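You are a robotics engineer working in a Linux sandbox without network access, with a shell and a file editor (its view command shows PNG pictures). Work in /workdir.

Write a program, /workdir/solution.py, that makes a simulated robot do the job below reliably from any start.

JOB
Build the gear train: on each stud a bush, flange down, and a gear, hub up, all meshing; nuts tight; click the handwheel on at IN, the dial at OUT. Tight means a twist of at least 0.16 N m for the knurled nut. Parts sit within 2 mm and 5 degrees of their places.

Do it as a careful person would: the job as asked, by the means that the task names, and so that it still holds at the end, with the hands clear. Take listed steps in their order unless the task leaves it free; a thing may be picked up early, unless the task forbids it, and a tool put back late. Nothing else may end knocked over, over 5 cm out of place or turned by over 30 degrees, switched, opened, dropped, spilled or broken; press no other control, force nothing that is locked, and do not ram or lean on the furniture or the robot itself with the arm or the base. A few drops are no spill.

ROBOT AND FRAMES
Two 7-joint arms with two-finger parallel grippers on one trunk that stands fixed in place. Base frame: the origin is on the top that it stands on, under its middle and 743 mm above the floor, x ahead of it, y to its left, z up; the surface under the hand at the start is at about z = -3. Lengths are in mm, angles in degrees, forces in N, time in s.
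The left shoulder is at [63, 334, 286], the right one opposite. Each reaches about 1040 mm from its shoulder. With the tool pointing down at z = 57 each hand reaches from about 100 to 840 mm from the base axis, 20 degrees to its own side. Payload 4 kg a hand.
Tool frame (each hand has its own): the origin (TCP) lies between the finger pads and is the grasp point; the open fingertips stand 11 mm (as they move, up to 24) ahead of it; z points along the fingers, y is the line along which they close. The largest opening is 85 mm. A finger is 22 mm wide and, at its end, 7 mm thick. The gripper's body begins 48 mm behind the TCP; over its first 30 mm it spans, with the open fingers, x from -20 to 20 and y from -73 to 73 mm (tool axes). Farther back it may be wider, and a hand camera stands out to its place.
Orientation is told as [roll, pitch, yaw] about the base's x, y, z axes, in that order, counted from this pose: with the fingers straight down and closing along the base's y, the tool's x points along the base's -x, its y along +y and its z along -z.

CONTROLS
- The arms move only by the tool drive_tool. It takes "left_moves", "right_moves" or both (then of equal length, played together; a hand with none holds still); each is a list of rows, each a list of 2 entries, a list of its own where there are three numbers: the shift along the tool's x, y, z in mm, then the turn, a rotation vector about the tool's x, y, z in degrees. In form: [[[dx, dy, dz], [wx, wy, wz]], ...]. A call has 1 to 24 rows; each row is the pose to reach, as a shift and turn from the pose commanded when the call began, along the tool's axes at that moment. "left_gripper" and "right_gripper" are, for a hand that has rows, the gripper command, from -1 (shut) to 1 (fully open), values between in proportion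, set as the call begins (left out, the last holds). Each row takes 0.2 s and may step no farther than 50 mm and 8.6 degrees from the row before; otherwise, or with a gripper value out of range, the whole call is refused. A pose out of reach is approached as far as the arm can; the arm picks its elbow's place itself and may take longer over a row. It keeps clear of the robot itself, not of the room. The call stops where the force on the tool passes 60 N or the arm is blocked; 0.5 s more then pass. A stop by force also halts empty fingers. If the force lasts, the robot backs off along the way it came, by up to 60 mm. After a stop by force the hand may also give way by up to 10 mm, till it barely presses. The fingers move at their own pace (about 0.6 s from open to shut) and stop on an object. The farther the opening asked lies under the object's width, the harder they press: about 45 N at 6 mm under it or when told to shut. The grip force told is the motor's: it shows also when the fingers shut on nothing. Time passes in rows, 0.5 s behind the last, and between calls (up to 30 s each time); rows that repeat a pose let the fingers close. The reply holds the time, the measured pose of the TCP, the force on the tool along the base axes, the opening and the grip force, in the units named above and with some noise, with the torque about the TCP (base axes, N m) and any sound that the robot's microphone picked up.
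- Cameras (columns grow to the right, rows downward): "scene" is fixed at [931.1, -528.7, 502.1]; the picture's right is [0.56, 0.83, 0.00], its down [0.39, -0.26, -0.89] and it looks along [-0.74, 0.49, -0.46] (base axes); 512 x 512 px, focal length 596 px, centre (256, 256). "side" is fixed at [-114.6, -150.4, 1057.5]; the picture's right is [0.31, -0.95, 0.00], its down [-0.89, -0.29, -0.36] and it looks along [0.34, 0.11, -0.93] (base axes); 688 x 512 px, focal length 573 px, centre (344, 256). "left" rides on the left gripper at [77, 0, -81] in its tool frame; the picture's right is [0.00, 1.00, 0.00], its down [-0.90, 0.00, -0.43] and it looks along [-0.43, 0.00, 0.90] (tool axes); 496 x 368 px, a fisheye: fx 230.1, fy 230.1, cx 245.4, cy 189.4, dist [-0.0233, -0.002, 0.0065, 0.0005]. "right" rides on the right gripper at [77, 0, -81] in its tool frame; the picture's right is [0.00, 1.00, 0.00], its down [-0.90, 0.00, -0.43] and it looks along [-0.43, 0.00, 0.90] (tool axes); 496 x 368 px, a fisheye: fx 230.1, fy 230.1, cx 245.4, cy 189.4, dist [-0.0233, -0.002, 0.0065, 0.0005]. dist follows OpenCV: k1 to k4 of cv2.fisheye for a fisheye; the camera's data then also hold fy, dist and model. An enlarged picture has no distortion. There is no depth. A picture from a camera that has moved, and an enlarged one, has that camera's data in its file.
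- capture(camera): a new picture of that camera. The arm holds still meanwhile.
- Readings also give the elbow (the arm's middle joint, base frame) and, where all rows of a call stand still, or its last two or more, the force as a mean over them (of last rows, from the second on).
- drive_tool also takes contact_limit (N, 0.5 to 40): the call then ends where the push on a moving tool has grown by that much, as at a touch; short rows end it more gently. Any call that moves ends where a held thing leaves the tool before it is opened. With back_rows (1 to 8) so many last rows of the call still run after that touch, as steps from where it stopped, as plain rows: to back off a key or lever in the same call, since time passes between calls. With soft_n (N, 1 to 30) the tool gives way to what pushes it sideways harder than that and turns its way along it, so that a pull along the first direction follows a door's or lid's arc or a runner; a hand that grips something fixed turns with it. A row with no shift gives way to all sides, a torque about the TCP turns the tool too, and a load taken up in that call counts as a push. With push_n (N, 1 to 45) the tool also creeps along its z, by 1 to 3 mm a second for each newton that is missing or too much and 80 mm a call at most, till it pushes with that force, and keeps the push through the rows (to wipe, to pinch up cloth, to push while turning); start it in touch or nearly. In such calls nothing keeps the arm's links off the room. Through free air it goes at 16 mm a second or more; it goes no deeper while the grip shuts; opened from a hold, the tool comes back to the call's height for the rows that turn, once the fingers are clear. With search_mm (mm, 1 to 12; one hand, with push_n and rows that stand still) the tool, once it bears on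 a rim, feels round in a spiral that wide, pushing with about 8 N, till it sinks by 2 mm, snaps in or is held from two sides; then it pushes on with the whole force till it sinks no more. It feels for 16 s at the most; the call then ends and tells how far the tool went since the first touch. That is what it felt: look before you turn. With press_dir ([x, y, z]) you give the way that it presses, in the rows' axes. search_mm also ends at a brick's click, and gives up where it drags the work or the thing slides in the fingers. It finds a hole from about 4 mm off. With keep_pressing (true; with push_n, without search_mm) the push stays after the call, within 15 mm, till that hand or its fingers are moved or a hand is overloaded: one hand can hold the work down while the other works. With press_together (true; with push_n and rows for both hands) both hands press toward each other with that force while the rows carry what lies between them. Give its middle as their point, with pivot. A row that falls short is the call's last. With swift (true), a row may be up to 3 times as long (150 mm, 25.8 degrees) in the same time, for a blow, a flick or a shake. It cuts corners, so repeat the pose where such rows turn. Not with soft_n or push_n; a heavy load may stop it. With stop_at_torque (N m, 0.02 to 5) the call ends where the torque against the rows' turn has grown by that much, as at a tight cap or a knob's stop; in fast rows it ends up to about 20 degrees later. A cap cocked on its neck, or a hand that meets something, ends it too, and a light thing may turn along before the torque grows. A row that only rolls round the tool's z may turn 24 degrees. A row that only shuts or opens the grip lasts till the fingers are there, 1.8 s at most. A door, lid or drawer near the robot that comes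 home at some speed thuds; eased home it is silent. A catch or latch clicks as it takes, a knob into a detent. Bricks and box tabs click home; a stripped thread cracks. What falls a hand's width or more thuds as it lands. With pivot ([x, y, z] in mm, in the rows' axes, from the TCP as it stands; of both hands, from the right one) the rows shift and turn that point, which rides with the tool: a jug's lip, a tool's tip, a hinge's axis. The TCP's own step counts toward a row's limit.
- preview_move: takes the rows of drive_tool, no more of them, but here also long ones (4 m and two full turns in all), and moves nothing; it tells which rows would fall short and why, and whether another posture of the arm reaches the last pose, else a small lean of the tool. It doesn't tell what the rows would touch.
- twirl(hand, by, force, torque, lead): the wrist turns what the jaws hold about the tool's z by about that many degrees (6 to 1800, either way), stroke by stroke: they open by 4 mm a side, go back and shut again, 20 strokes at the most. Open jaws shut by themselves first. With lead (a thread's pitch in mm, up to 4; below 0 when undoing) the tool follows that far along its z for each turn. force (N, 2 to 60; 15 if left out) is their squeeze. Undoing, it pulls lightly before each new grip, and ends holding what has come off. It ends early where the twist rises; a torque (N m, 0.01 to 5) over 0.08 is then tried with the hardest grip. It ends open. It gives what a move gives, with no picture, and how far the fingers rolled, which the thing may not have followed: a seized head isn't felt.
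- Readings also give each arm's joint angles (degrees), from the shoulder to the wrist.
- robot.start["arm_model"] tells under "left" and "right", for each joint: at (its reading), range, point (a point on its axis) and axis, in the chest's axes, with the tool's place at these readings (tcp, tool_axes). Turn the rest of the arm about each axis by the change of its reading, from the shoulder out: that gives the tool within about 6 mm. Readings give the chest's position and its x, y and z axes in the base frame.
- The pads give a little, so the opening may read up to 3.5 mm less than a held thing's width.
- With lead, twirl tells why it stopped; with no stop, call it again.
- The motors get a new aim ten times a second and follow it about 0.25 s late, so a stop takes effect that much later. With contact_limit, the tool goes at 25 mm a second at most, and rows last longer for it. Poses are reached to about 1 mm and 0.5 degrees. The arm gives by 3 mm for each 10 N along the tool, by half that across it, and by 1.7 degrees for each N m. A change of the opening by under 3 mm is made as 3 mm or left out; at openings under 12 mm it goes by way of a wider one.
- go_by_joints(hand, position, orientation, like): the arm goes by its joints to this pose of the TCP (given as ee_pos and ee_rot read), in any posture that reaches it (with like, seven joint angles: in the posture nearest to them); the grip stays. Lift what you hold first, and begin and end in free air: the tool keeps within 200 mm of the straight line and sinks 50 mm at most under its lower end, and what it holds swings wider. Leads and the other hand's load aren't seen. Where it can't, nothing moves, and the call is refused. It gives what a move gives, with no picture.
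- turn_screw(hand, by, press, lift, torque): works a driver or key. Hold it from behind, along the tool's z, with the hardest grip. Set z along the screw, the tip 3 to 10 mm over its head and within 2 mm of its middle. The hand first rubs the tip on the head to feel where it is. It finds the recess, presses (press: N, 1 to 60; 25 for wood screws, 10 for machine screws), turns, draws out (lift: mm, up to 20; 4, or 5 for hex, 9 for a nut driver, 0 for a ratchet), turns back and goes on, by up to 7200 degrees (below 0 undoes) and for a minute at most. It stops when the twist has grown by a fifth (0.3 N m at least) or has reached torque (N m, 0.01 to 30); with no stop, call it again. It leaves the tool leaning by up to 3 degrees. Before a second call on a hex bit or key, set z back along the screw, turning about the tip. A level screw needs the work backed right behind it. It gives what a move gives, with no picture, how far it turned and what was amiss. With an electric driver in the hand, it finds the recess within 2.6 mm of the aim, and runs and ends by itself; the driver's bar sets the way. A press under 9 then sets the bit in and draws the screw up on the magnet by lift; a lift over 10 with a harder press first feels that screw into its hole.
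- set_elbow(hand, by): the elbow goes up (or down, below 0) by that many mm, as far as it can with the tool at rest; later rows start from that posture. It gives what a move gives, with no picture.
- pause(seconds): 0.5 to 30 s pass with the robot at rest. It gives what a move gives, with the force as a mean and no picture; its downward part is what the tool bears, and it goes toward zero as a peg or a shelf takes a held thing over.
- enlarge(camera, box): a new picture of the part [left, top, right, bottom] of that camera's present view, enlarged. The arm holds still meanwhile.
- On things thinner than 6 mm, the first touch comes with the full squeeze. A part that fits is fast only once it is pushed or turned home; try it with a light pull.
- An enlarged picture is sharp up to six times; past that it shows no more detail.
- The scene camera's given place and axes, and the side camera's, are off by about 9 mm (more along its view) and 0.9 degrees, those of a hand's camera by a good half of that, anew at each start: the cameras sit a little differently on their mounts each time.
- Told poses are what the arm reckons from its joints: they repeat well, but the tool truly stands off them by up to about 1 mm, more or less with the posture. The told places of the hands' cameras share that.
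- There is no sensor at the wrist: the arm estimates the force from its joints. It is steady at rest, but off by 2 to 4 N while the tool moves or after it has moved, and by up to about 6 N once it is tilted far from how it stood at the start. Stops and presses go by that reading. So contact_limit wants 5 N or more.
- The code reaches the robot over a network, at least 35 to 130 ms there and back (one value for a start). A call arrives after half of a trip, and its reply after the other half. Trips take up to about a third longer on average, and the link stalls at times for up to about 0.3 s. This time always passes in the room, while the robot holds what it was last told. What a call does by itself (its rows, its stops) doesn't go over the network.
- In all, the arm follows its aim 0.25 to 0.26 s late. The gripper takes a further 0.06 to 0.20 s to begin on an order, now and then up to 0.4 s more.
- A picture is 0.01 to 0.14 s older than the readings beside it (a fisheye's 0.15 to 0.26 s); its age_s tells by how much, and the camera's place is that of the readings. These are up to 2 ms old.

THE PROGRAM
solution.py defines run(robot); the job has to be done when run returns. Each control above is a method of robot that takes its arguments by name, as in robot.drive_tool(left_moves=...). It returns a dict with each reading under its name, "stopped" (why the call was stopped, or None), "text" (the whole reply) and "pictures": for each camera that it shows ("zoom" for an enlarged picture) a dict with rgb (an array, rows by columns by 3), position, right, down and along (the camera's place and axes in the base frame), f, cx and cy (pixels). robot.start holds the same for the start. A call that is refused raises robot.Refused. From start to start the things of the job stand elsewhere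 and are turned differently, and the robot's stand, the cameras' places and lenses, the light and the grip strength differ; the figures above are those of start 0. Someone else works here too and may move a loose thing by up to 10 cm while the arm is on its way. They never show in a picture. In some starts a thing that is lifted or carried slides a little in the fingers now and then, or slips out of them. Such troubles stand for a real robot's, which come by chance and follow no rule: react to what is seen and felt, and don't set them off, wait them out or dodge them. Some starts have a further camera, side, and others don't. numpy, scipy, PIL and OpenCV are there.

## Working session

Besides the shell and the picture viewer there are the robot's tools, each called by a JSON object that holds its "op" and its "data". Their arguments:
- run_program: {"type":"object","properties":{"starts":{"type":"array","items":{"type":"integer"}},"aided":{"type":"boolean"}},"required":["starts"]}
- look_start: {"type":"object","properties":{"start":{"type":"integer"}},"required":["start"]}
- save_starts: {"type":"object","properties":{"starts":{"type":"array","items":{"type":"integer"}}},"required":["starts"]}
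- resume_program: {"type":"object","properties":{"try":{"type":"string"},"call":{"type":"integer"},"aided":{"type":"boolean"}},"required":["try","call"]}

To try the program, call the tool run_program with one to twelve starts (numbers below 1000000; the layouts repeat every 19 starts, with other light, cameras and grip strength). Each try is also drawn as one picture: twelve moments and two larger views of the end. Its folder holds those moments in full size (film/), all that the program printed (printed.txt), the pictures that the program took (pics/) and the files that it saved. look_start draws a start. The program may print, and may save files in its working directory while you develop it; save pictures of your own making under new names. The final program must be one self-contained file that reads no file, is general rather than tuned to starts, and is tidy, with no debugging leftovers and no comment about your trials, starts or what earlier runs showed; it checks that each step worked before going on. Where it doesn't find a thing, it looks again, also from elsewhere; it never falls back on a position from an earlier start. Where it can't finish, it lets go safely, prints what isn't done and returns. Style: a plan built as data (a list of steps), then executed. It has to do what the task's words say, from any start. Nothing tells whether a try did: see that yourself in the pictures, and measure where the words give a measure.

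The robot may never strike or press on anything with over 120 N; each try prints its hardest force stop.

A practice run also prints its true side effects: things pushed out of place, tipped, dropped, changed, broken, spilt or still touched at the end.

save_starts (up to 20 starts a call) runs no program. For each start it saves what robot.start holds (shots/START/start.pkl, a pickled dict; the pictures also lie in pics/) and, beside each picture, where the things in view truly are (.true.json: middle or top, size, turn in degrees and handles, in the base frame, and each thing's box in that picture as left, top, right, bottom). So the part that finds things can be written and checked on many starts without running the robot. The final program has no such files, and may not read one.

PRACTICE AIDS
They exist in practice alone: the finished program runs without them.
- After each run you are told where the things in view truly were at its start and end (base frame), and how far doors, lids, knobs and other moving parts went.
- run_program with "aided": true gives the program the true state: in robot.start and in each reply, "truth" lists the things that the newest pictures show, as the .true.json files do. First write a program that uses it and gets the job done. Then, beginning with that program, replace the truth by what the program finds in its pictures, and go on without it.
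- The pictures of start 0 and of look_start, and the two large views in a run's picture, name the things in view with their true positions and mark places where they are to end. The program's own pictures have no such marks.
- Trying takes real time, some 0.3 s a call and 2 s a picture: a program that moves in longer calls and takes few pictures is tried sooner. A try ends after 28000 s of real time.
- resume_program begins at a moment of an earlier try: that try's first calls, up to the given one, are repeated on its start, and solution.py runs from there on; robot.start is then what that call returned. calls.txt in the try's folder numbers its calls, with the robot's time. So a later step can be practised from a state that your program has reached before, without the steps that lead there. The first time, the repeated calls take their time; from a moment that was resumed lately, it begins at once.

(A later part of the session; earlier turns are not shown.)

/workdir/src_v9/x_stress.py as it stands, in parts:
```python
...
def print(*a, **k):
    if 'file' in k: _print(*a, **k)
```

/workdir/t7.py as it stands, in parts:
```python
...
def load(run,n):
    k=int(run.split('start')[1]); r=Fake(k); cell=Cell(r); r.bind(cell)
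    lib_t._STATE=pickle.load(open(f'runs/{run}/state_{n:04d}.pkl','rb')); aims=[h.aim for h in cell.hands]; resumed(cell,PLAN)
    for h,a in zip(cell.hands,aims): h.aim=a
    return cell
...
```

{"op": "run_program", "data": {"starts": [243,244,245,246,247,248,249,250,251,255]}}

```text
start 243: the program ran to its end; ended at 1594 s after 857 calls; force stops 0; side effects: none; picture: runs/047_start243/film.png
truly, at the start (base frame, mm): gear bush middle [154.0, 170.0, 11.0], turned 154.0 degrees; smallest train gear middle [432.0, -140.0, 10.0], turned 55.0 degrees; gear bush middle [170.0, 274.0, 11.0], turned 23.0 degrees; large train gear middle [545.0, -130.0, 10.0], turned 171.0 degrees; gear bush middle [92.0, 133.0, 11.0], turned 59.0 degrees; small train gear middle [-54.0, 235.0, 10.0], turned 90.0 degrees; gear bush middle [304.0, -94.0, 11.0], turned -126.0 degrees; largest train gear middle [-117.0, -8.0, 10.0], turned -140.0 degrees; gear bush middle [629.0, -67.0, 11.0], turned 109.0 degrees; medium train gear middle [472.0, 124.0, 10.0], turned 140.0 degrees; knurled nut middle [404.0, 136.0, 7.0], turned -130.0 degrees; knurled nut middle [254.0, -85.0, 7.0], turned -67.0 degrees; knurled nut middle [217.0, -134.0, 7.0], turned 147.0 degrees; handwheel middle [120.0, -188.0, 21.0], turned -130.0 degrees; dial middle [626.0, -167.0, 9.0], turned 167.0 degrees
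truly, at the end (base frame, mm): gear bush middle [232.0, 37.0, 35.0], turned 137.0 degrees; smallest train gear middle [190.0, 22.0, 37.0], turned 106.0 degrees; gear bush middle [319.0, 33.0, 35.0], turned -6.0 degrees; large train gear middle [232.0, 37.0, 37.0], turned -138.0 degrees; gear bush middle [271.0, 10.0, 35.0], turned 31.0 degrees; small train gear middle [272.0, 10.0, 37.0], turned -42.0 degrees; gear bush middle [190.0, 22.0, 35.0], turned -122.0 degrees; largest train gear middle [319.0, 33.0, 37.0], turned -139.0 degrees; gear bush middle [369.0, 8.0, 35.0], turned 138.0 degrees; medium train gear middle [369.0, 8.0, 37.0], turned 133.0 degrees; knurled nut middle [319.0, 33.0, 56.0], turned -146.0 degrees; knurled nut middle [232.0, 37.0, 56.0], turned 9.0 degrees; knurled nut middle [272.0, 10.0, 56.0], turned 102.0 degrees; handwheel middle [190.0, 22.0, 63.0], turned -115.0 degrees; dial middle [369.0, 8.0, 51.0], turned -177.0 degrees; pen pot middle [-235.0, 377.0, 48.0], turned -4.0 degrees
The nut bears 0.28 N m.
The nut bears 0.33 N m.
The nut bears 0.32 N m.
The gear train is built.

start 244: the program ran to its end; ended at 1554 s after 826 calls; force stops 0; side effects: none; picture: runs/047_start244/film.png
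truly, at the start (base frame, mm): gear bush middle [331.0, 7.0, 8.0], turned -1.0 degrees; smallest train gear middle [253.0, -342.0, 7.0], turned -96.0 degrees; gear bush middle [186.0, -327.0, 8.0], turned -137.0 degrees; large train gear middle [582.0, -114.0, 7.0], turned 38.0 degrees; gear bush middle [362.0, -37.0, 8.0], turned 175.0 degrees; small train gear middle [211.0, -10.0, 7.0], turned 31.0 degrees; gear bush middle [554.0, -436.0, 8.0], turned 108.0 degrees; largest train gear middle [51.0, -147.0, 7.0], turned 54.0 degrees; gear bush middle [462.0, -454.0, 8.0], turned -168.0 degrees; medium train gear middle [567.0, -555.0, 7.0], turned -58.0 degrees; knurled nut middle [504.0, -353.0, 4.0], turned 31.0 degrees; knurled nut middle [192.0, -271.0, 4.0], turned -109.0 degrees; knurled nut middle [419.0, -30.0, 4.0], turned -139.0 degrees; handwheel middle [350.0, 109.0, 18.0], turned -55.0 degrees; dial middle [343.0, -350.0, 6.0], turned 58.0 degrees
truly, at the end (base frame, mm): gear bush middle [348.0, -152.0, 32.0], turned -27.0 degrees; smallest train gear middle [308.0, -134.0, 34.0], turned -64.0 degrees; gear bush middle [359.0, -199.0, 32.0], turned -115.0 degrees; large train gear middle [348.0, -152.0, 34.0], turned -20.0 degrees; gear bush middle [307.0, -134.0, 32.0], turned 176.0 degrees; small train gear middle [359.0, -199.0, 34.0], turned -19.0 degrees; gear bush middle [429.0, -267.0, 32.0], turned 122.0 degrees; largest train gear middle [409.0, -214.0, 34.0], turned 124.0 degrees; gear bush middle [409.0, -214.0, 32.0], turned -146.0 degrees; medium train gear middle [429.0, -267.0, 34.0], turned -4.0 degrees; knurled nut middle [409.0, -215.0, 53.0], turned 45.0 degrees; knurled nut middle [359.0, -199.0, 53.0], turned -138.0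 degrees; knurled nut middle [349.0, -152.0, 53.0], turned -171.0 degrees; handwheel middle [308.0, -134.0, 60.0], turned -40.0 degrees; dial middle [429.0, -267.0, 48.0], turned 75.0 degrees
The nut bears 0.28 N m.
The nut bears 0.27 N m.
The nut bears 0.21 N m.
The gear train is built.

start 245: the program ran to its end; ended at 1695 s after 929 calls; force stops 0; side effects: none; picture: runs/047_start245/film.png
truly, at the start (base frame, mm): gear bush middle [446.0, 27.0, 3.0], turned -91.0 degrees; smallest train gear middle [315.0, -268.0, 2.0], turned -130.0 degrees; gear bush middle [531.0, 148.0, 3.0], turned 140.0 degrees; large train gear middle [164.0, -280.0, 2.0], turned 45.0 degrees; gear bush middle [373.0, 398.0, 3.0], turned -137.0 degrees; small train gear middle [535.0, 15.0, 2.0], turned 59.0 degrees; gear bush middle [209.0, -206.0, 3.0], turned 109.0 degrees; largest train gear middle [413.0, 271.0, 2.0], turned -50.0 degrees; gear bush middle [26.0, 118.0, 3.0], turned -85.0 degrees; medium train gear middle [102.0, 154.0, 2.0], turned -2.0 degrees; knurled nut middle [404.0, 68.0, -1.0], turned -14.0 degrees; knurled nut middle [495.0, 226.0, -1.0], turned -47.0 degrees; knurled nut middle [246.0, -117.0, -1.0], turned 117.0 degrees; handwheel middle [648.0, 228.0, 13.0], turned 67.0 degrees; dial middle [453.0, -112.0, 1.0], turned 16.0 degrees; calculator middle [171.0, -496.0, 1.0], turned -142.0 degrees
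truly, at the end (base frame, mm): gear bush middle [354.0, 160.0, 27.0], turned -72.0 degrees; smallest train gear middle [354.0, 160.0, 29.0], turned -81.0 degrees; gear bush middle [341.0, 118.0, 27.0], turned 170.0 degrees; large train gear middle [342.0, 118.0, 28.0], turned 116.0 degrees; gear bush middle [233.0, 27.0, 27.0], turned 148.0 degrees; small train gear middle [296.0, 103.0, 28.0], turned 15.0 degrees; gear bush middle [284.0, 52.0, 27.0], turned 124.0 degrees; largest train gear middle [285.0, 51.0, 28.0], turned -46.0 degrees; gear bush middle [295.0, 103.0, 27.0], turned -114.0 degrees; medium train gear middle [233.0, 27.0, 29.0], turned 38.0 degrees; knurled nut middle [341.0, 118.0, 48.0], turned -104.0 degrees; knurled nut middle [284.0, 52.0, 48.0], turned -110.0 degrees; knurled nut middle [295.0, 103.0, 48.0], turned 115.0 degrees; handwheel middle [354.0, 160.0, 55.0], turned 37.0 degrees; dial middle [233.0, 27.0, 43.0], turned -14.0 degrees
The nut bears 0.28 N m.
The nut bears 0.18 N m.
nut tight on stud 3: the nut is not home yet
The nut bears 0.28 N m.
The nut bears 0.12 N m.
nut tight on stud 4: the nut is not home yet
The nut bears 0.21 N m.
The gear train is built.

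start 246: the program ran to its end; ended at 1527 s after 857 calls; force stops 0; side effects: none; picture: runs/047_start246/film.png
truly, at the start (base frame, mm): gear bush middle [53.0, 196.0, 7.0], turned 0.0 degrees; smallest train gear middle [667.0, 75.0, 5.0], turned -100.0 degrees; gear bush middle [194.0, 139.0, 7.0], turned 55.0 degrees; large train gear middle [658.0, -123.0, 5.0], turned 97.0 degrees; gear bush middle [542.0, -101.0, 7.0], turned 16.0 degrees; small train gear middle [315.0, -184.0, 5.0], turned -150.0 degrees; gear bush middle [633.0, -187.0, 7.0], turned -44.0 degrees; largest train gear middle [124.0, 23.0, 5.0], turned -97.0 degrees; gear bush middle [474.0, 112.0, 7.0], turned -168.0 degrees; medium train gear middle [478.0, 237.0, 5.0], turned -56.0 degrees; knurled nut middle [107.0, 186.0, 2.0], turned 76.0 degrees; knurled nut middle [283.0, 197.0, 2.0], turned 40.0 degrees; knurled nut middle [682.0, 155.0, 2.0], turned -114.0 degrees; handwheel middle [80.0, 120.0, 16.0], turned 78.0 degrees; dial middle [574.0, 309.0, 4.0], turned 119.0 degrees
truly, at the end (base frame, mm): gear bush middle [512.0, 5.0, 31.0], turned -27.0 degrees; smallest train gear middle [332.0, 9.0, 32.0], turned -133.0 degrees; gear bush middle [414.0, 2.0, 31.0], turned 19.0 degrees; large train gear middle [373.0, 28.0, 32.0], turned -173.0 degrees; gear bush middle [373.0, 27.0, 31.0], turned 47.0 degrees; small train gear middle [414.0, 2.0, 32.0], turned 138.0 degrees; gear bush middle [460.0, 27.0, 31.0], turned -14.0 degrees; largest train gear middle [460.0, 27.0, 32.0], turned -136.0 degrees; gear bush middle [332.0, 9.0, 31.0], turned 177.0 degrees; medium train gear middle [513.0, 5.0, 32.0], turned -58.0 degrees; knurled nut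 middle [460.0, 27.0, 51.0], turned 14.0 degrees; knurled nut middle [373.0, 27.0, 51.0], turned 10.0 degrees; knurled nut middle [414.0, 2.0, 51.0], turned -160.0 degrees; handwheel middle [332.0, 9.0, 58.0], turned 48.0 degrees; dial middle [513.0, 5.0, 47.0], turned 104.0 degrees
The nut bears 0.25 N m.
The nut bears 0.41 N m.
The nut bears 0.32 N m.
The gear train is built.

start 247: the program ran to its end; ended at 1894 s after 1013 calls; force stops 0; side effects: none; picture: runs/047_start247/film.png
truly, at the start (base frame, mm): gear bush middle [152.0, 267.0, 7.0], turned 147.0 degrees; smallest train gear middle [453.0, 83.0, 6.0], turned 63.0 degrees; gear bush middle [223.0, 150.0, 7.0], turned 73.0 degrees; large train gear middle [211.0, -224.0, 6.0], turned -168.0 degrees; gear bush middle [390.0, -198.0, 7.0], turned -125.0 degrees; small train gear middle [301.0, 242.0, 6.0], turned -14.0 degrees; gear bush middle [490.0, -99.0, 7.0], turned -126.0 degrees; largest train gear middle [119.0, 156.0, 6.0], turned -126.0 degrees; gear bush middle [567.0, -91.0, 7.0], turned 100.0 degrees; medium train gear middle [466.0, -364.0, 6.0], turned -121.0 degrees; knurled nut middle [55.0, -73.0, 3.0], turned -68.0 degrees; knurled nut middle [464.0, -213.0, 3.0], turned 24.0 degrees; knurled nut middle [513.0, -287.0, 3.0], turned 156.0 degrees; handwheel middle [-101.0, 2.0, 17.0], turned 149.0 degrees; dial middle [421.0, 3.0, 5.0], turned 88.0 degrees
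truly, at the end (base frame, mm): gear bush middle [289.0, -45.0, 31.0], turned 132.0 degrees; smallest train gear middle [175.0, 18.0, 33.0], turned 111.0 degrees; gear bush middle [176.0, 18.0, 31.0], turned 63.0 degrees; large train gear middle [219.0, 8.0, 33.0], turned -144.0 degrees; gear bush middle [219.0, 8.0, 31.0], turned -84.0 degrees; small train gear middle [237.0, -38.0, 33.0], turned -79.0 degrees; gear bush middle [237.0, -38.0, 31.0], turned -79.0 degrees; largest train gear middle [289.0, -44.0, 33.0], turned -137.0 degrees; gear bush middle [317.0, -94.0, 31.0], turned 131.0 degrees; medium train gear middle [317.0, -94.0, 33.0], turned -70.0 degrees; knurled nut middle [219.0, 7.0, 52.0], turned -33.0 degrees; knurled nut middle [237.0, -37.0, 52.0], turned 105.0 degrees; knurled nut middle [289.0, -45.0, 52.0], turned -171.0 degrees; handwheel middle [175.0, 18.0, 59.0], turned 149.0 degrees; dial middle [317.0, -94.0, 47.0], turned 103.0 degrees; pen pot middle [21.0, 550.0, 44.0], turned -38.0 degrees
bush on stud 1: the bush is not between the fingers
The nut bears 0.27 N m.
nut tight on stud 3: the nut is not in the fingers any more
The nut bears 0.27 N m.
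The nut bears 0.22 N m.
The gear train is built.

start 248: the program ran to its end; ended at 1989 s after 1092 calls; force stops 0; side effects: none; picture: runs/047_start248/film.png
truly, at the start (base frame, mm): gear bush middle [46.0, 186.0, 8.0], turned 27.0 degrees; smallest train gear middle [235.0, -345.0, 6.0], turned 60.0 degrees; gear bush middle [128.0, 197.0, 8.0], turned 1.0 degrees; large train gear middle [382.0, -194.0, 6.0], turned -104.0 degrees; gear bush middle [368.0, 407.0, 8.0], turned -32.0 degrees; small train gear middle [288.0, 288.0, 6.0], turned -88.0 degrees; gear bush middle [112.0, -173.0, 8.0], turned -124.0 degrees; largest train gear middle [432.0, 121.0, 6.0], turned 43.0 degrees; gear bush middle [357.0, -341.0, 8.0], turned -76.0 degrees; medium train gear middle [435.0, -6.0, 6.0], turned 103.0 degrees; knurled nut middle [82.0, 115.0, 4.0], turned -47.0 degrees; knurled nut middle [367.0, -34.0, 4.0], turned -55.0 degrees; knurled nut middle [370.0, -115.0, 4.0], turned 42.0 degrees; handwheel middle [508.0, 228.0, 17.0], turned 156.0 degrees; dial middle [469.0, -146.0, 6.0], turned 61.0 degrees
truly, at the end (base frame, mm): gear bush middle [249.0, 50.0, 32.0], turned 2.0 degrees; smallest train gear middle [250.0, 132.0, 33.0], turned 118.0 degrees; gear bush middle [249.0, 132.0, 32.0], turned -3.0 degrees; large train gear middle [271.0, 93.0, 33.0], turned -95.0 degrees; gear bush middle [279.0, 6.0, 32.0], turned -111.0 degrees; small train gear middle [249.0, 50.0, 33.0], turned -49.0 degrees; gear bush middle [270.0, 93.0, 32.0], turned -144.0 degrees; largest train gear middle [279.0, 7.0, 33.0], turned 93.0 degrees; gear bush middle [261.0, -47.0, 32.0], turned 0.0 degrees; medium train gear middle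 [261.0, -47.0, 33.0], turned 97.0 degrees; knurled nut middle [249.0, 50.0, 52.0], turned -62.0 degrees; knurled nut middle [271.0, 93.0, 52.0], turned 5.0 degrees; knurled nut middle [278.0, 6.0, 52.0], turned 26.0 degrees; handwheel middle [250.0, 132.0, 59.0], turned 36.0 degrees; dial middle [261.0, -47.0, 48.0], turned 31.0 degrees
bush on stud 2: the bush is not between the fingers
bush on stud 5: the bush is not in the fingers any more
bush on stud 5: the bush is not in the fingers any more
The nut bears 0.33 N m.
The nut bears 0.31 N m.
The nut bears 0.35 N m.
handwheel clicked on at IN: the handwheel is not in the fingers any more
The gear train is built.

start 249: the program ran to its end; ended at 1564 s after 850 calls; force stops 0; side effects: none; picture: runs/047_start249/film.png
truly, at the start (base frame, mm): gear bush middle [53.0, 249.0, 4.0], turned -64.0 degrees; smallest train gear middle [362.0, -387.0, 3.0], turned 108.0 degrees; gear bush middle [259.0, 118.0, 4.0], turned -130.0 degrees; large train gear middle [426.0, -294.0, 3.0], turned 58.0 degrees; gear bush middle [123.0, -71.0, 4.0], turned -32.0 degrees; small train gear middle [3.0, -98.0, 3.0], turned 148.0 degrees; gear bush middle [222.0, -216.0, 4.0], turned 154.0 degrees; largest train gear middle [102.0, 117.0, 3.0], turned -150.0 degrees; gear bush middle [462.0, -227.0, 4.0], turned -48.0 degrees; medium train gear middle [565.0, -283.0, 3.0], turned 105.0 degrees; knurled nut middle [530.0, 32.0, 0.0], turned -51.0 degrees; knurled nut middle [373.0, 9.0, 0.0], turned -11.0 degrees; knurled nut middle [339.0, 114.0, 0.0], turned -112.0 degrees; handwheel middle [169.0, 221.0, 14.0], turned 30.0 degrees; dial middle [553.0, -54.0, 2.0], turned 41.0 degrees
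truly, at the end (base frame, mm): gear bush middle [368.0, -163.0, 28.0], turned 162.0 degrees; smallest train gear middle [230.0, -48.0, 30.0], turned -146.0 degrees; gear bush middle [342.0, -113.0, 28.0], turned -142.0 degrees; large train gear middle [273.0, -59.0, 30.0], turned 104.0 degrees; gear bush middle [273.0, -59.0, 28.0], turned -16.0 degrees; small train gear middle [290.0, -105.0, 30.0], turned 146.0 degrees; gear bush middle [230.0, -48.0, 28.0], turned 169.0 degrees; largest train gear middle [342.0, -113.0, 30.0], turned 137.0 degrees; gear bush middle [289.0, -104.0, 28.0], turned -66.0 degrees; medium train gear middle [369.0, -163.0, 30.0], turned 56.0 degrees; knurled nut middle [341.0, -113.0, 49.0], turned -65.0 degrees; knurled nut middle [273.0, -59.0, 49.0], turned -26.0 degrees; knurled nut middle [290.0, -104.0, 49.0], turned 174.0 degrees; handwheel middle [230.0, -48.0, 56.0], turned 14.0 degrees; dial middle [369.0, -163.0, 44.0], turned 41.0 degrees
The nut bears 0.25 N m.
The nut bears 0.27 N m.
The nut bears 0.28 N m.
The gear train is built.

start 250: the program ran to its end; ended at 1625 s after 926 calls; force stops 0; side effects: none; picture: runs/047_start250/film.png
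truly, at the start (base frame, mm): gear bush middle [293.0, 83.0, 12.0], turned 66.0 degrees; smallest train gear middle [131.0, -393.0, 10.0], turned 123.0 degrees; gear bush middle [153.0, 400.0, 12.0], turned -34.0 degrees; large train gear middle [423.0, -300.0, 10.0], turned 73.0 degrees; gear bush middle [271.0, 302.0, 12.0], turned -34.0 degrees; small train gear middle [-40.0, 98.0, 10.0], turned 115.0 degrees; gear bush middle [370.0, -154.0, 12.0], turned 123.0 degrees; largest train gear middle [179.0, 280.0, 10.0], turned 160.0 degrees; gear bush middle [36.0, 95.0, 12.0], turned 36.0 degrees; medium train gear middle [75.0, -152.0, 10.0], turned 112.0 degrees; knurled nut middle [308.0, 23.0, 8.0], turned 48.0 degrees; knurled nut middle [310.0, 216.0, 8.0], turned -148.0 degrees; knurled nut middle [194.0, -250.0, 8.0], turned 42.0 degrees; handwheel middle [408.0, 172.0, 21.0], turned -108.0 degrees; dial middle [483.0, -107.0, 10.0], turned -155.0 degrees; calculator middle [501.0, -469.0, 10.0], turned -97.0 degrees
truly, at the end (base frame, mm): gear bush middle [162.0, 122.0, 36.0], turned 75.0 degrees; smallest train gear middle [162.0, 123.0, 37.0], turned 102.0 degrees; gear bush middle [172.0, -57.0, 36.0], turned -20.0 degrees; large train gear middle [183.0, 84.0, 37.0], turned 123.0 degrees; gear bush middle [190.0, -3.0, 36.0], turned -35.0 degrees; small train gear middle [161.0, 41.0, 37.0], turned 39.0 degrees; gear bush middle [161.0, 41.0, 36.0], turned 159.0 degrees; largest train gear middle [190.0, -3.0, 37.0], turned 101.0 degrees; gear bush middle [183.0, 84.0, 36.0], turned 24.0 degrees; medium train gear middle [172.0, -57.0, 37.0], turned 161.0 degrees; knurled nut middle [183.0, 84.0, 56.0], turned 49.0 degrees; knurled nut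 middle [161.0, 40.0, 56.0], turned -104.0 degrees; knurled nut middle [190.0, -3.0, 56.0], turned 27.0 degrees; handwheel middle [162.0, 123.0, 63.0], turned -168.0 degrees; dial middle [172.0, -57.0, 52.0], turned 131.0 degrees
The nut bears 0.30 N m.
The nut bears 0.18 N m.
nut tight on stud 3: the nut is not home yet
The nut bears 0.34 N m.
The nut bears 0.33 N m.
The gear train is built.

start 251: the program ran to its end; ended at 1481 s after 844 calls; force stops 0; side effects: none; picture: runs/047_start251/film.png
truly, at the start (base frame, mm): gear bush middle [104.0, -71.0, 11.0], turned 124.0 degrees; smallest train gear middle [803.0, 107.0, 10.0], turned -35.0 degrees; gear bush middle [162.0, -105.0, 11.0], turned -139.0 degrees; large train gear middle [677.0, 42.0, 10.0], turned -101.0 degrees; gear bush middle [317.0, -99.0, 11.0], turned 94.0 degrees; small train gear middle [196.0, 11.0, 10.0], turned -32.0 degrees; gear bush middle [750.0, 235.0, 11.0], turned 1.0 degrees; largest train gear middle [312.0, 245.0, 10.0], turned -92.0 degrees; gear bush middle [551.0, -133.0, 11.0], turned -71.0 degrees; medium train gear middle [531.0, 215.0, 10.0], turned -29.0 degrees; knurled nut middle [441.0, 196.0, 7.0], turned 141.0 degrees; knurled nut middle [675.0, 135.0, 7.0], turned -14.0 degrees; knurled nut middle [432.0, -105.0, 7.0], turned 17.0 degrees; handwheel middle [160.0, 157.0, 21.0], turned -60.0 degrees; dial middle [663.0, 264.0, 9.0], turned -81.0 degrees
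truly, at the end (base frame, mm): gear bush middle [461.0, 52.0, 35.0], turned 171.0 degrees; smallest train gear middle [334.0, 30.0, 37.0], turned -46.0 degrees; gear bush middle [416.0, 26.0, 35.0], turned -107.0 degrees; large train gear middle [374.0, 49.0, 37.0], turned -119.0 degrees; gear bush middle [334.0, 30.0, 35.0], turned 107.0 degrees; small train gear middle [417.0, 25.0, 37.0], turned -39.0 degrees; gear bush middle [514.0, 31.0, 35.0], turned -30.0 degrees; largest train gear middle [462.0, 52.0, 37.0], turned -121.0 degrees; gear bush middle [374.0, 49.0, 35.0], turned -40.0 degrees; medium train gear middle [515.0, 31.0, 37.0], turned -61.0 degrees; knurled nut middle [417.0, 26.0, 56.0], turned 155.0 degrees; knurled nut middle [462.0, 52.0, 56.0], turned -57.0 degrees; knurled nut middle [374.0, 49.0, 56.0], turned 30.0 degrees; handwheel middle [334.0, 30.0, 63.0], turned -105.0 degrees; dial middle [515.0, 31.0, 51.0], turned -51.0 degrees
The nut bears 0.33 N m.
The nut bears 0.33 N m.
The nut bears 0.32 N m.
The gear train is built.

start 255: the program ran to its end; ended at 1977 s after 1072 calls; force stops 0; side effects: none; picture: runs/047_start255/film.png
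truly, at the start (base frame, mm): gear bush middle [1.0, 164.0, 7.0], turned 176.0 degrees; smallest train gear middle [381.0, 198.0, 6.0], turned -72.0 degrees; gear bush middle [-183.0, -57.0, 7.0], turned 67.0 degrees; large train gear middle [459.0, -216.0, 6.0], turned -90.0 degrees; gear bush middle [273.0, -108.0, 7.0], turned 48.0 degrees; small train gear middle [-63.0, 267.0, 6.0], turned 157.0 degrees; gear bush middle [524.0, 50.0, 7.0], turned -167.0 degrees; largest train gear middle [18.0, -149.0, 6.0], turned -69.0 degrees; gear bush middle [443.0, 186.0, 7.0], turned -20.0 degrees; medium train gear middle [449.0, 65.0, 6.0], turned 92.0 degrees; knurled nut middle [116.0, 212.0, 3.0], turned 82.0 degrees; knurled nut middle [409.0, -98.0, 3.0], turned 60.0 degrees; knurled nut middle [396.0, -223.0, 3.0], turned 100.0 degrees; handwheel middle [208.0, 263.0, 17.0], turned -57.0 degrees; dial middle [261.0, 169.0, 5.0], turned 17.0 degrees
truly, at the end (base frame, mm): gear bush middle [172.0, 43.0, 31.0], turned 126.0 degrees; smallest train gear middle [131.0, 26.0, 33.0], turned -54.0 degrees; gear bush middle [311.0, 17.0, 31.0], turned -14.0 degrees; large train gear middle [172.0, 43.0, 32.0], turned -32.0 degrees; gear bush middle [131.0, 26.0, 31.0], turned 157.0 degrees; small train gear middle [213.0, 17.0, 32.0], turned 157.0 degrees; gear bush middle [260.0, 41.0, 31.0], turned 146.0 degrees; largest train gear middle [260.0, 41.0, 32.0], turned -38.0 degrees; gear bush middle [213.0, 17.0, 31.0], turned 15.0 degrees; medium train gear middle [311.0, 17.0, 33.0], turned 136.0 degrees; knurled nut middle [173.0, 43.0, 52.0], turned 83.0 degrees; knurled nut middle [213.0, 17.0, 52.0], turned 30.0 degrees; knurled nut middle [260.0, 41.0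, 52.0], turned 58.0 degrees; handwheel middle [131.0, 26.0, 59.0], turned -57.0 degrees; dial middle [311.0, 17.0, 47.0], turned 2.0 degrees
bush on stud 4: the bush is not in the fingers any more
bush on stud 4: the bush is not where it was
gear in mesh on stud 5: the medium gear is not where it was
gear in mesh on stud 5: the medium gear is not where it was
The nut bears 0.29 N m.
The nut bears 0.28 N m.
The nut bears 0.30 N m.
The gear train is built.
```

```bash
cd /workdir && ls runs/047_start245 && grep -n "twirl" runs/047_start245/calls.txt | cut -c1-420; grep -n "twirl" runs/047_start244/calls.txt | cut -c1-420; cat res.py | head -40
```

```text
calls.txt
film
film.png
pics
printed.txt
solution.py
554:554 794.5 s twirl
556:556 865.5 s twirl
558:558 904.8 s twirl
629:629 1053.2 s twirl
631:631 1124.0 s twirl
633:633 1160.9 s twirl
695:695 1253.4 s twirl
767:767 1398.4 s twirl
769:769 1469.5 s twirl
771:771 1519.1 s twirl
827:827 1583.5 s twirl
560:560 818.2 s twirl
562:562 889.3 s twirl
564:564 926.2 s twirl
638:638 1073.6 s twirl
640:640 1144.3 s twirl
642:642 1183.3 s twirl
715:715 1327.6 s twirl
717:717 1399.8 s twirl
719:719 1438.7 s twirl
# usage: res.py RUN CALL  -> embeds the saved state into solution.py
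import sys,pickle,base64
r,n=sys.argv[1],int(sys.argv[2])
d=pickle.load(open(f'runs/{r}/state_{n:04d}.pkl','rb'));d['n']=n;d['arm_model']=pickle.load(open(f'runs/{r}/arm_model.pkl','rb'))
s=open('solution.py').read().replace('#STATE',f"import base64; _STATE = _pk.loads(base64.b64decode({base64.b64encode(pickle.dumps(d))!r}))")
open('solution.py','w').write(s)
```

View /workdir/runs/047_start245/film.png

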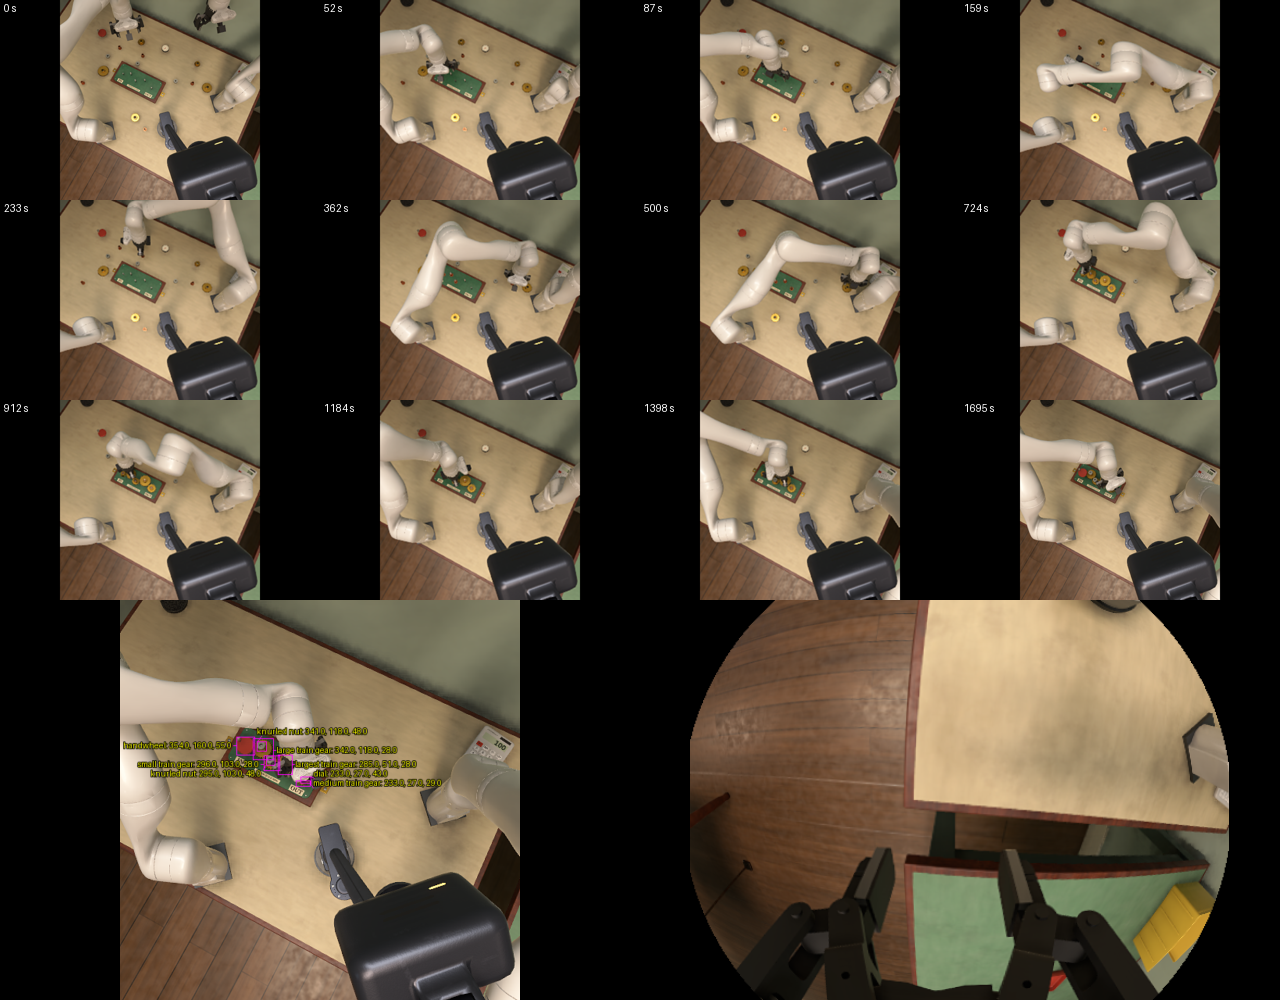

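```bash
cd /workdir && cat exp_nut3.py | head -80; sed -n 765,880p runs/047_start245/calls.txt | awk '{printf "%s:%s ", $1,$4}'; echo; cat src/y_dev.py
```

```text
import numpy as np, pickle
def run(robot):
    s=robot.start; h=min(('left','right'),key=lambda h:s[h+'_ee_pos'][2]); R=[]
    p=np.array(s[h+'_ee_pos'])
    def yaw(o):
        y=[t['yaw'] for t in o.get('truth',[]) if 'nut' in t['name'] and np.linalg.norm((p-t['centre'])[:2])<15]
        return y[0] if y else np.nan
    o=robot.drive_tool(**{h+'_moves':[[[0,0,0],[0,0,0]]],h+'_gripper':-1})
    for rep in range(3):
        for d,n in ((-2,32 if rep==0 else 36),(2,36)):
            for k in range(n):
                o=robot.drive_tool(**{h+'_moves':[[[0,0,0],[0,0,d]]]})
                R.append((rep,d,o[h+'_ee_rot'][2],yaw(o),o[h+'_wrist_torque'][2]))
    robot.drive_tool(**{h+'_moves':[[[0,0,0],[0,0,0]]],h+'_gripper':-.1})
    for d,n in ((-2,36),(2,36)):
        for k in range(n):
            o=robot.drive_tool(**{h+'_moves':[[[0,0,0],[0,0,d]]]})
            R.append((9,d,o[h+'_ee_rot'][2],yaw(o),o[h+'_wrist_torque'][2]))
    np.save('R.npy',np.array(R))
765:drive_tool 766:drive_tool 767:twirl 768:drive_tool 769:twirl 770:drive_tool 771:twirl 772:drive_tool 773:drive_tool 774:drive_tool 775:drive_tool 776:drive_tool 777:drive_tool 778:drive_tool 779:drive_tool 780:drive_tool 781:drive_tool 782:drive_tool 783:drive_tool 784:drive_tool 785:drive_tool 786:drive_tool 787:drive_tool 788:drive_tool 789:drive_tool 790:drive_tool 791:drive_tool 792:drive_tool 793:drive_tool 794:drive_tool 795:drive_tool 796:drive_tool 797:drive_tool 798:drive_tool 799:drive_tool 800:drive_tool 801:drive_tool 802:drive_tool 803:drive_tool 804:drive_tool 805:drive_tool 806:drive_tool 807:drive_tool 808:drive_tool 809:drive_tool 810:drive_tool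 811:drive_tool 812:drive_tool 813:drive_tool 814:pause 815:enlarge 816:drive_tool 817:go_by_joints 818:preview_move 819:drive_tool 820:pause 821:enlarge 822:drive_tool 823:drive_tool 824:drive_tool 825:drive_tool 826:drive_tool 827:twirl 828:drive_tool 829:drive_tool 830:drive_tool 831:drive_tool 832:drive_tool 833:drive_tool 834:drive_tool 835:drive_tool 836:drive_tool 837:drive_tool 838:drive_tool 839:drive_tool 840:drive_tool 841:drive_tool 842:drive_tool 843:drive_tool 844:drive_tool 845:drive_tool 846:drive_tool 847:drive_tool 848:drive_tool 849:drive_tool 850:drive_tool 851:drive_tool 852:drive_tool 853:drive_tool 854:drive_tool 855:drive_tool 856:drive_tool 857:drive_tool 858:drive_tool 859:drive_tool 860:drive_tool 861:drive_tool 862:drive_tool 863:drive_tool 864:drive_tool 865:drive_tool 866:drive_tool 867:drive_tool 868:drive_tool 869:drive_tool 870:pause 871:enlarge 872:drive_tool 873:drive_tool 874:go_by_joints 875:preview_move 876:drive_tool 877:pause 878:enlarge 879:drive_tool 880:drive_tool 

# ---- development only
import pickle as _pk, time as _time
np.set_printoptions(precision=2, suppress=True, linewidth=200)
_D = dict(left=np.zeros(7), right=np.zeros(7), n=0, clock=0, truth=None, t0=_time.time())
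def note(*a):
    print(f"[{_D['n']} {_D['clock']:.0f}s]", *[round(float(x), 2) if isinstance(x, (float, np.floating)) else str(x).replace('array', '') for x in a], flush=True, file=open('log.txt', 'a'))
class _Spy:
    def __init__(s, r): s.r = r; s.start = r.start; s.Refused = r.Refused; _D['truth'] = r.start.get('truth')
    def __getattr__(s, n):
        def f(**k):
            _D['n'] += 1
            if _time.time() - _D['t0'] > globals().get('CAP', 1e9): raise SystemExit('cap')
            try: o = getattr(s.r, n)(**k)
            except s.Refused as e:
                note('REFUSED', n, k.get('hand'), _D['left'].round(), _D['right'].round(), np.round(k.get('like', 0)), str(e)[:0 if n == 'go_by_joints' else 200]); raise
            _D['clock'] = o.get('clock', _D['clock']); _D['truth'] = o.get('truth') or _D['truth']
            for t in o.get('truth') or []:
                if t['tilt'] > 12 and (t['name'], tuple(t['centre'])) not in _D.setdefault('odd', []) and n in ('capture', 'enlarge'): _D['odd'].append((t['name'], tuple(t['centre']))); note('TILTED', t['name'], t['centre'], t['tilt'])
            if n == 'go_by_joints':
                got = np.array(o[k['hand'] + '_joint angles']); print(_D['n'], k['hand'], *np.round(np.r_[_D.get(k['hand'], got * 0), k['like'], got], 1), file=open('legs.txt', 'a'))
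                if np.abs(got - k['like']).max() > 20: note('STRAY', k['hand'], _D.get(k['hand']), np.array(k['like']), got)
            for h in ('left', 'right'): _D[h] = np.array(o.get(h + '_joint angles', _D.get(h, np.zeros(7))))
            if any('leant' in a for a in o): note('LEANT', _D['left'], _D['right'])
            extra = {a: b for a, b in o.items() if b is not None and not a.startswith(('left_', 'right_', 'chest', 'text', 'clock', 'truth', 'pictures', 'stopped in', 'stops so', 'hardest')) and 'joints allow' not in a}
            if n == 'preview_move': extra = 'fall short' in o['text'] and o['text'][:500]
            if extra and n not in ('enlarge', 'capture'): note('  ', n, str(extra).replace('the force on the tool changed by as much as was asked', 'TOUCH').replace("; the commanded pose now lies on the row's line, as far along as the tool got", '').replace('; the commanded pose is now the measured one', ' (M)'))
            return o
        return f
def keep(tag, view, **k):
    v = dict(view.__dict__); v['rgb'] = cv2.imencode('.jpg', np.uint8(view.rgb), [1, 97, cv2.IMWRITE_JPEG_SAMPLING_FACTOR, cv2.IMWRITE_JPEG_SAMPLING_FACTOR_444])[1]
    _pk.dump(dict(view=v, truth=_D['truth'], **k), open(f"{tag}_{_D['n']:04d}.pkl", 'wb'))
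def true_parts():
    N = {'gear bush': BUSH, 'knurled nut': NUT, 'dial': DIAL, 'handwheel': HANDWHEEL}
    N.update({g.name.replace(' gear', ' train gear'): g for g in GEARS})
    return [Part(N[t['name']], np.r_[t['centre'][:2], t['foot_top_z'][0]]) for t in _D['truth'] or [] if t['name'] in N]
def true_load(hand):
    place, axes = hand.pose()
    T = [t for t in _D['truth'] or [] if np.linalg.norm(t['centre'] - place) < 45]
    return [(t['name'][-9:], (np.r_[t['centre'][:2], t['foot_top_z'][0]] - place) @ axes, t['tilt'], t['yaw']) for t in T]
def true_at(foot): return [(t["name"][-9:], t["centre"], t["tilt"]) for t in _D["truth"] or [] if apart(t["centre"], foot) < 12]
def _part(p): return p and (KIT.index(p.shape), p.foot, p.axis, p.mark, p.stud)
def _unpart(p): return p and Part(KIT[p[0]], *p[1:])
def checkpoint(cell, step):
    note('=====', step.what)
    if step not in PLAN: return
    d = dict(step=PLAN.index(step), lost=_part(cell.lost), cell={k: v for k, v in cell.__dict__.items() if k not in ('robot', 'hands', 'parts', 'train', 'lost', 'clutter')},
             parts=[_part(p) for p in cell.parts], train=cell.train and [KIT.index(g) for g in cell.train],
             hands=[dict({k: v for k, v in h.__dict__.items() if k in ('mount', 'studs', 'aim')}, load=_part(h.load)) for h in cell.hands])
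    _pk.dump(d, open(f"state_{_D['n']:04d}.pkl", 'wb'))
def resumed(cell, plan):
    if not _STATE: return plan
    d = _STATE
    cell.__dict__.update(d['cell']); cell.lost = _unpart(d.get('lost')); cell.parts = [_unpart(p) for p in d['parts']]; cell.train = d['train'] and [KIT[i] for i in d['train']]
    for h, e in zip(cell.hands, d['hands']): h.__dict__.update(e); h.load = _unpart(e['load'])
    return plan[d['step']:]
_STATE = None
#STATE
_run = run
def run(robot):
    spy = _Spy(robot)
    if _STATE:
        _D['n'] = _STATE['n']; spy.start = dict(robot.start, arm_model=_STATE['arm_model'])
        spy.start['pictures'] = {c: spy.capture(camera=c)['pictures'][c] for c in ('left', 'right')}
        spy.start.update({k: v for k, v in spy.pause(seconds=.5).items() if k != 'pictures'})
    _pk.dump(spy.start['arm_model'], open('arm_model.pkl', 'wb'))
    try: _run(spy)
    finally: note('real time', _time.time() - _D['t0'])
```

```bash
cd /workdir && cp exp_nut3.py solution.py && cat plot_nut.py
```

```text
import numpy as np, cv2, sys
R=np.load(sys.argv[1]); img=np.full((900,1200,3),255,np.uint8)
cols={0:(0,0,255),1:(0,160,0),2:(255,0,0),9:(0,0,0)}
x0=R[:,2].min(); X=lambda a:int(40+(a-x0)*7)
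for j,d in enumerate((2,-2)):
    for v in np.arange(-.6,.81,.2):
        y=int(300-v*330); cv2.line(img,(600*j+30,y),(600*j+590,y),(220,220,220)); cv2.putText(img,f"{v:.1f}",(600*j,y),0,.4,(0,0,0))
    for v in range(80,171,10):
        y=int(890-(v-80)*4); cv2.line(img,(600*j+30,y),(600*j+590,y),(220,220,220)); cv2.putText(img,f"{v}",(600*j,y),0,.4,(0,0,0))
    for rep,c in cols.items():
        S=R[(R[:,0]==rep)&(R[:,1]==d)]
        cv2.polylines(img,[np.array([[600*j+X(r[2]),int(300-r[4]*330)] for r in S])],False,c)
        S=S[~np.isnan(S[:,3])]
        if len(S): cv2.polylines(img,[np.array([[600*j+X(r[2]),int(890-(r[3]-80)*4)] for r in S])],False,c)
cv2.imwrite('v/nut_curve.png',img)
```

{"op": "resume_program", "data": {"try": "047_start245", "call": 866, "aided": true}}

```text
start 245: the program ran to its end; ended at 1863 s after 286 calls; force stops 0; side effects: none; picture: runs/048_start245/film.png
truly, at the start (base frame, mm): gear bush middle [446.0, 27.0, 3.0], turned -91.0 degrees; smallest train gear middle [315.0, -268.0, 2.0], turned -130.0 degrees; gear bush middle [531.0, 148.0, 3.0], turned 140.0 degrees; large train gear middle [164.0, -280.0, 2.0], turned 45.0 degrees; gear bush middle [373.0, 398.0, 3.0], turned -137.0 degrees; small train gear middle [535.0, 15.0, 2.0], turned 59.0 degrees; gear bush middle [209.0, -206.0, 3.0], turned 109.0 degrees; largest train gear middle [413.0, 271.0, 2.0], turned -50.0 degrees; gear bush middle [26.0, 118.0, 3.0], turned -85.0 degrees; medium train gear middle [102.0, 154.0, 2.0], turned -2.0 degrees; knurled nut middle [404.0, 68.0, -1.0], turned -14.0 degrees; knurled nut middle [495.0, 226.0, -1.0], turned -47.0 degrees; knurled nut middle [246.0, -117.0, -1.0], turned 117.0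 degrees; handwheel middle [648.0, 228.0, 13.0], turned 67.0 degrees; dial middle [453.0, -112.0, 1.0], turned 16.0 degrees; calculator middle [171.0, -496.0, 1.0], turned -142.0 degrees
truly, at the end (base frame, mm): gear bush middle [354.0, 160.0, 27.0], turned -72.0 degrees; smallest train gear middle [355.0, 160.0, 29.0], turned -81.0 degrees; gear bush middle [341.0, 118.0, 27.0], turned 170.0 degrees; large train gear middle [342.0, 118.0, 28.0], turned 116.0 degrees; gear bush middle [233.0, 27.0, 27.0], turned 148.0 degrees; small train gear middle [296.0, 103.0, 28.0], turned 15.0 degrees; gear bush middle [284.0, 52.0, 27.0], turned 123.0 degrees; largest train gear middle [285.0, 51.0, 28.0], turned -46.0 degrees; gear bush middle [295.0, 103.0, 27.0], turned -114.0 degrees; medium train gear middle [233.0, 27.0, 29.0], turned 38.0 degrees; knurled nut middle [341.0, 118.0, 48.0], turned -104.0 degrees; knurled nut middle [284.0, 52.0, 48.0], turned -107.0 degrees; knurled nut middle [295.0, 103.0, 48.0], turned 115.0 degrees; handwheel middle [648.0, 228.0, 13.0], turned 67.0 degrees; dial middle [453.0, -112.0, 1.0], turned 16.0 degrees
```

```bash
cd /workdir && cp final_v4.py solution.py && ls -t runs | head -3
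```

```text
048_start245
047_start248
047_start255
```

```bash
cd /workdir && python - <<'E'
import numpy as np
np.set_printoptions(precision=2,suppress=True,linewidth=250)
R=np.load('runs/048_start245/R.npy')
for rep in (0,1,2,9):
  for d in (-2,2):
    S=R[(R[:,0]==rep)&(R[:,1]==d)]
    print(rep,d,'tool',S[[0,-1],2]); print('  yaw',S[::3,3]); print('  tq',np.array([S[i:i+6,4].mean() for i in range(0,len(S),6)]))
E
```

```text
0 -2 tool [15.9 78. ]
  yaw [-110. -109. -109. -105.  -99.  -93.  -87.  -80.  -74.  -68.  -62.]
  tq [-0.29 -0.33 -0.13 -0.01 -0.09 -0.11]
0 2 tool [76.4  6.6]
  yaw [ -62.  -68.  -73.  -80.  -86.  -91.  -96.  -99. -103. -105. -106. -106.]
  tq [-0.09 -0.12 -0.    0.2   0.26  0.2 ]
1 -2 tool [ 7.4 78.2]
  yaw [-106. -105. -105. -104. -104.  -98.  -92.  -87.  -80.  -74.  -68.  -62.]
  tq [-0.24 -0.17 -0.24 -0.04  0.03  0.03]
1 2 tool [76.4  6.6]
  yaw [ -60.  -66.  -72.  -78.  -84.  -90.  -95.  -99. -103. -106. -106. -107.]
  tq [0.09 0.05 0.08 0.22 0.32 0.2 ]
2 -2 tool [ 7.4 78. ]
  yaw [-106. -105. -105. -104. -104.  -99.  -93.  -86.  -80.  -74.  -68.  -62.]
  tq [-0.32 -0.21 -0.27 -0.1  -0.08 -0.17]
2 2 tool [76.4  6.5]
  yaw [ -60.  -66.  -72.  -78.  -84.  -90.  -96.  -99. -103. -106. -106. -107.]
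  tq [-0.1  -0.08 -0.01  0.22  0.4   0.33]
9 -2 tool [ 8.2 78. ]
  yaw [-107. -107. -107. -107. -107. -107. -107. -107. -107. -107. -107. -107.]
  tq [-0.    0.01  0.04 -0.11 -0.12 -0.01]
9 2 tool [76.3  6.3]
  yaw [-107. -107. -107. -107. -107. -107. -107. -107. -107. -107. -107. -107.]
  tq [-0.03  0.01  0.    0.05  0.07  0.04]
```

```bash
cd /workdir && cmp solution.py final_v4.py && echo same
```

```text
same
```

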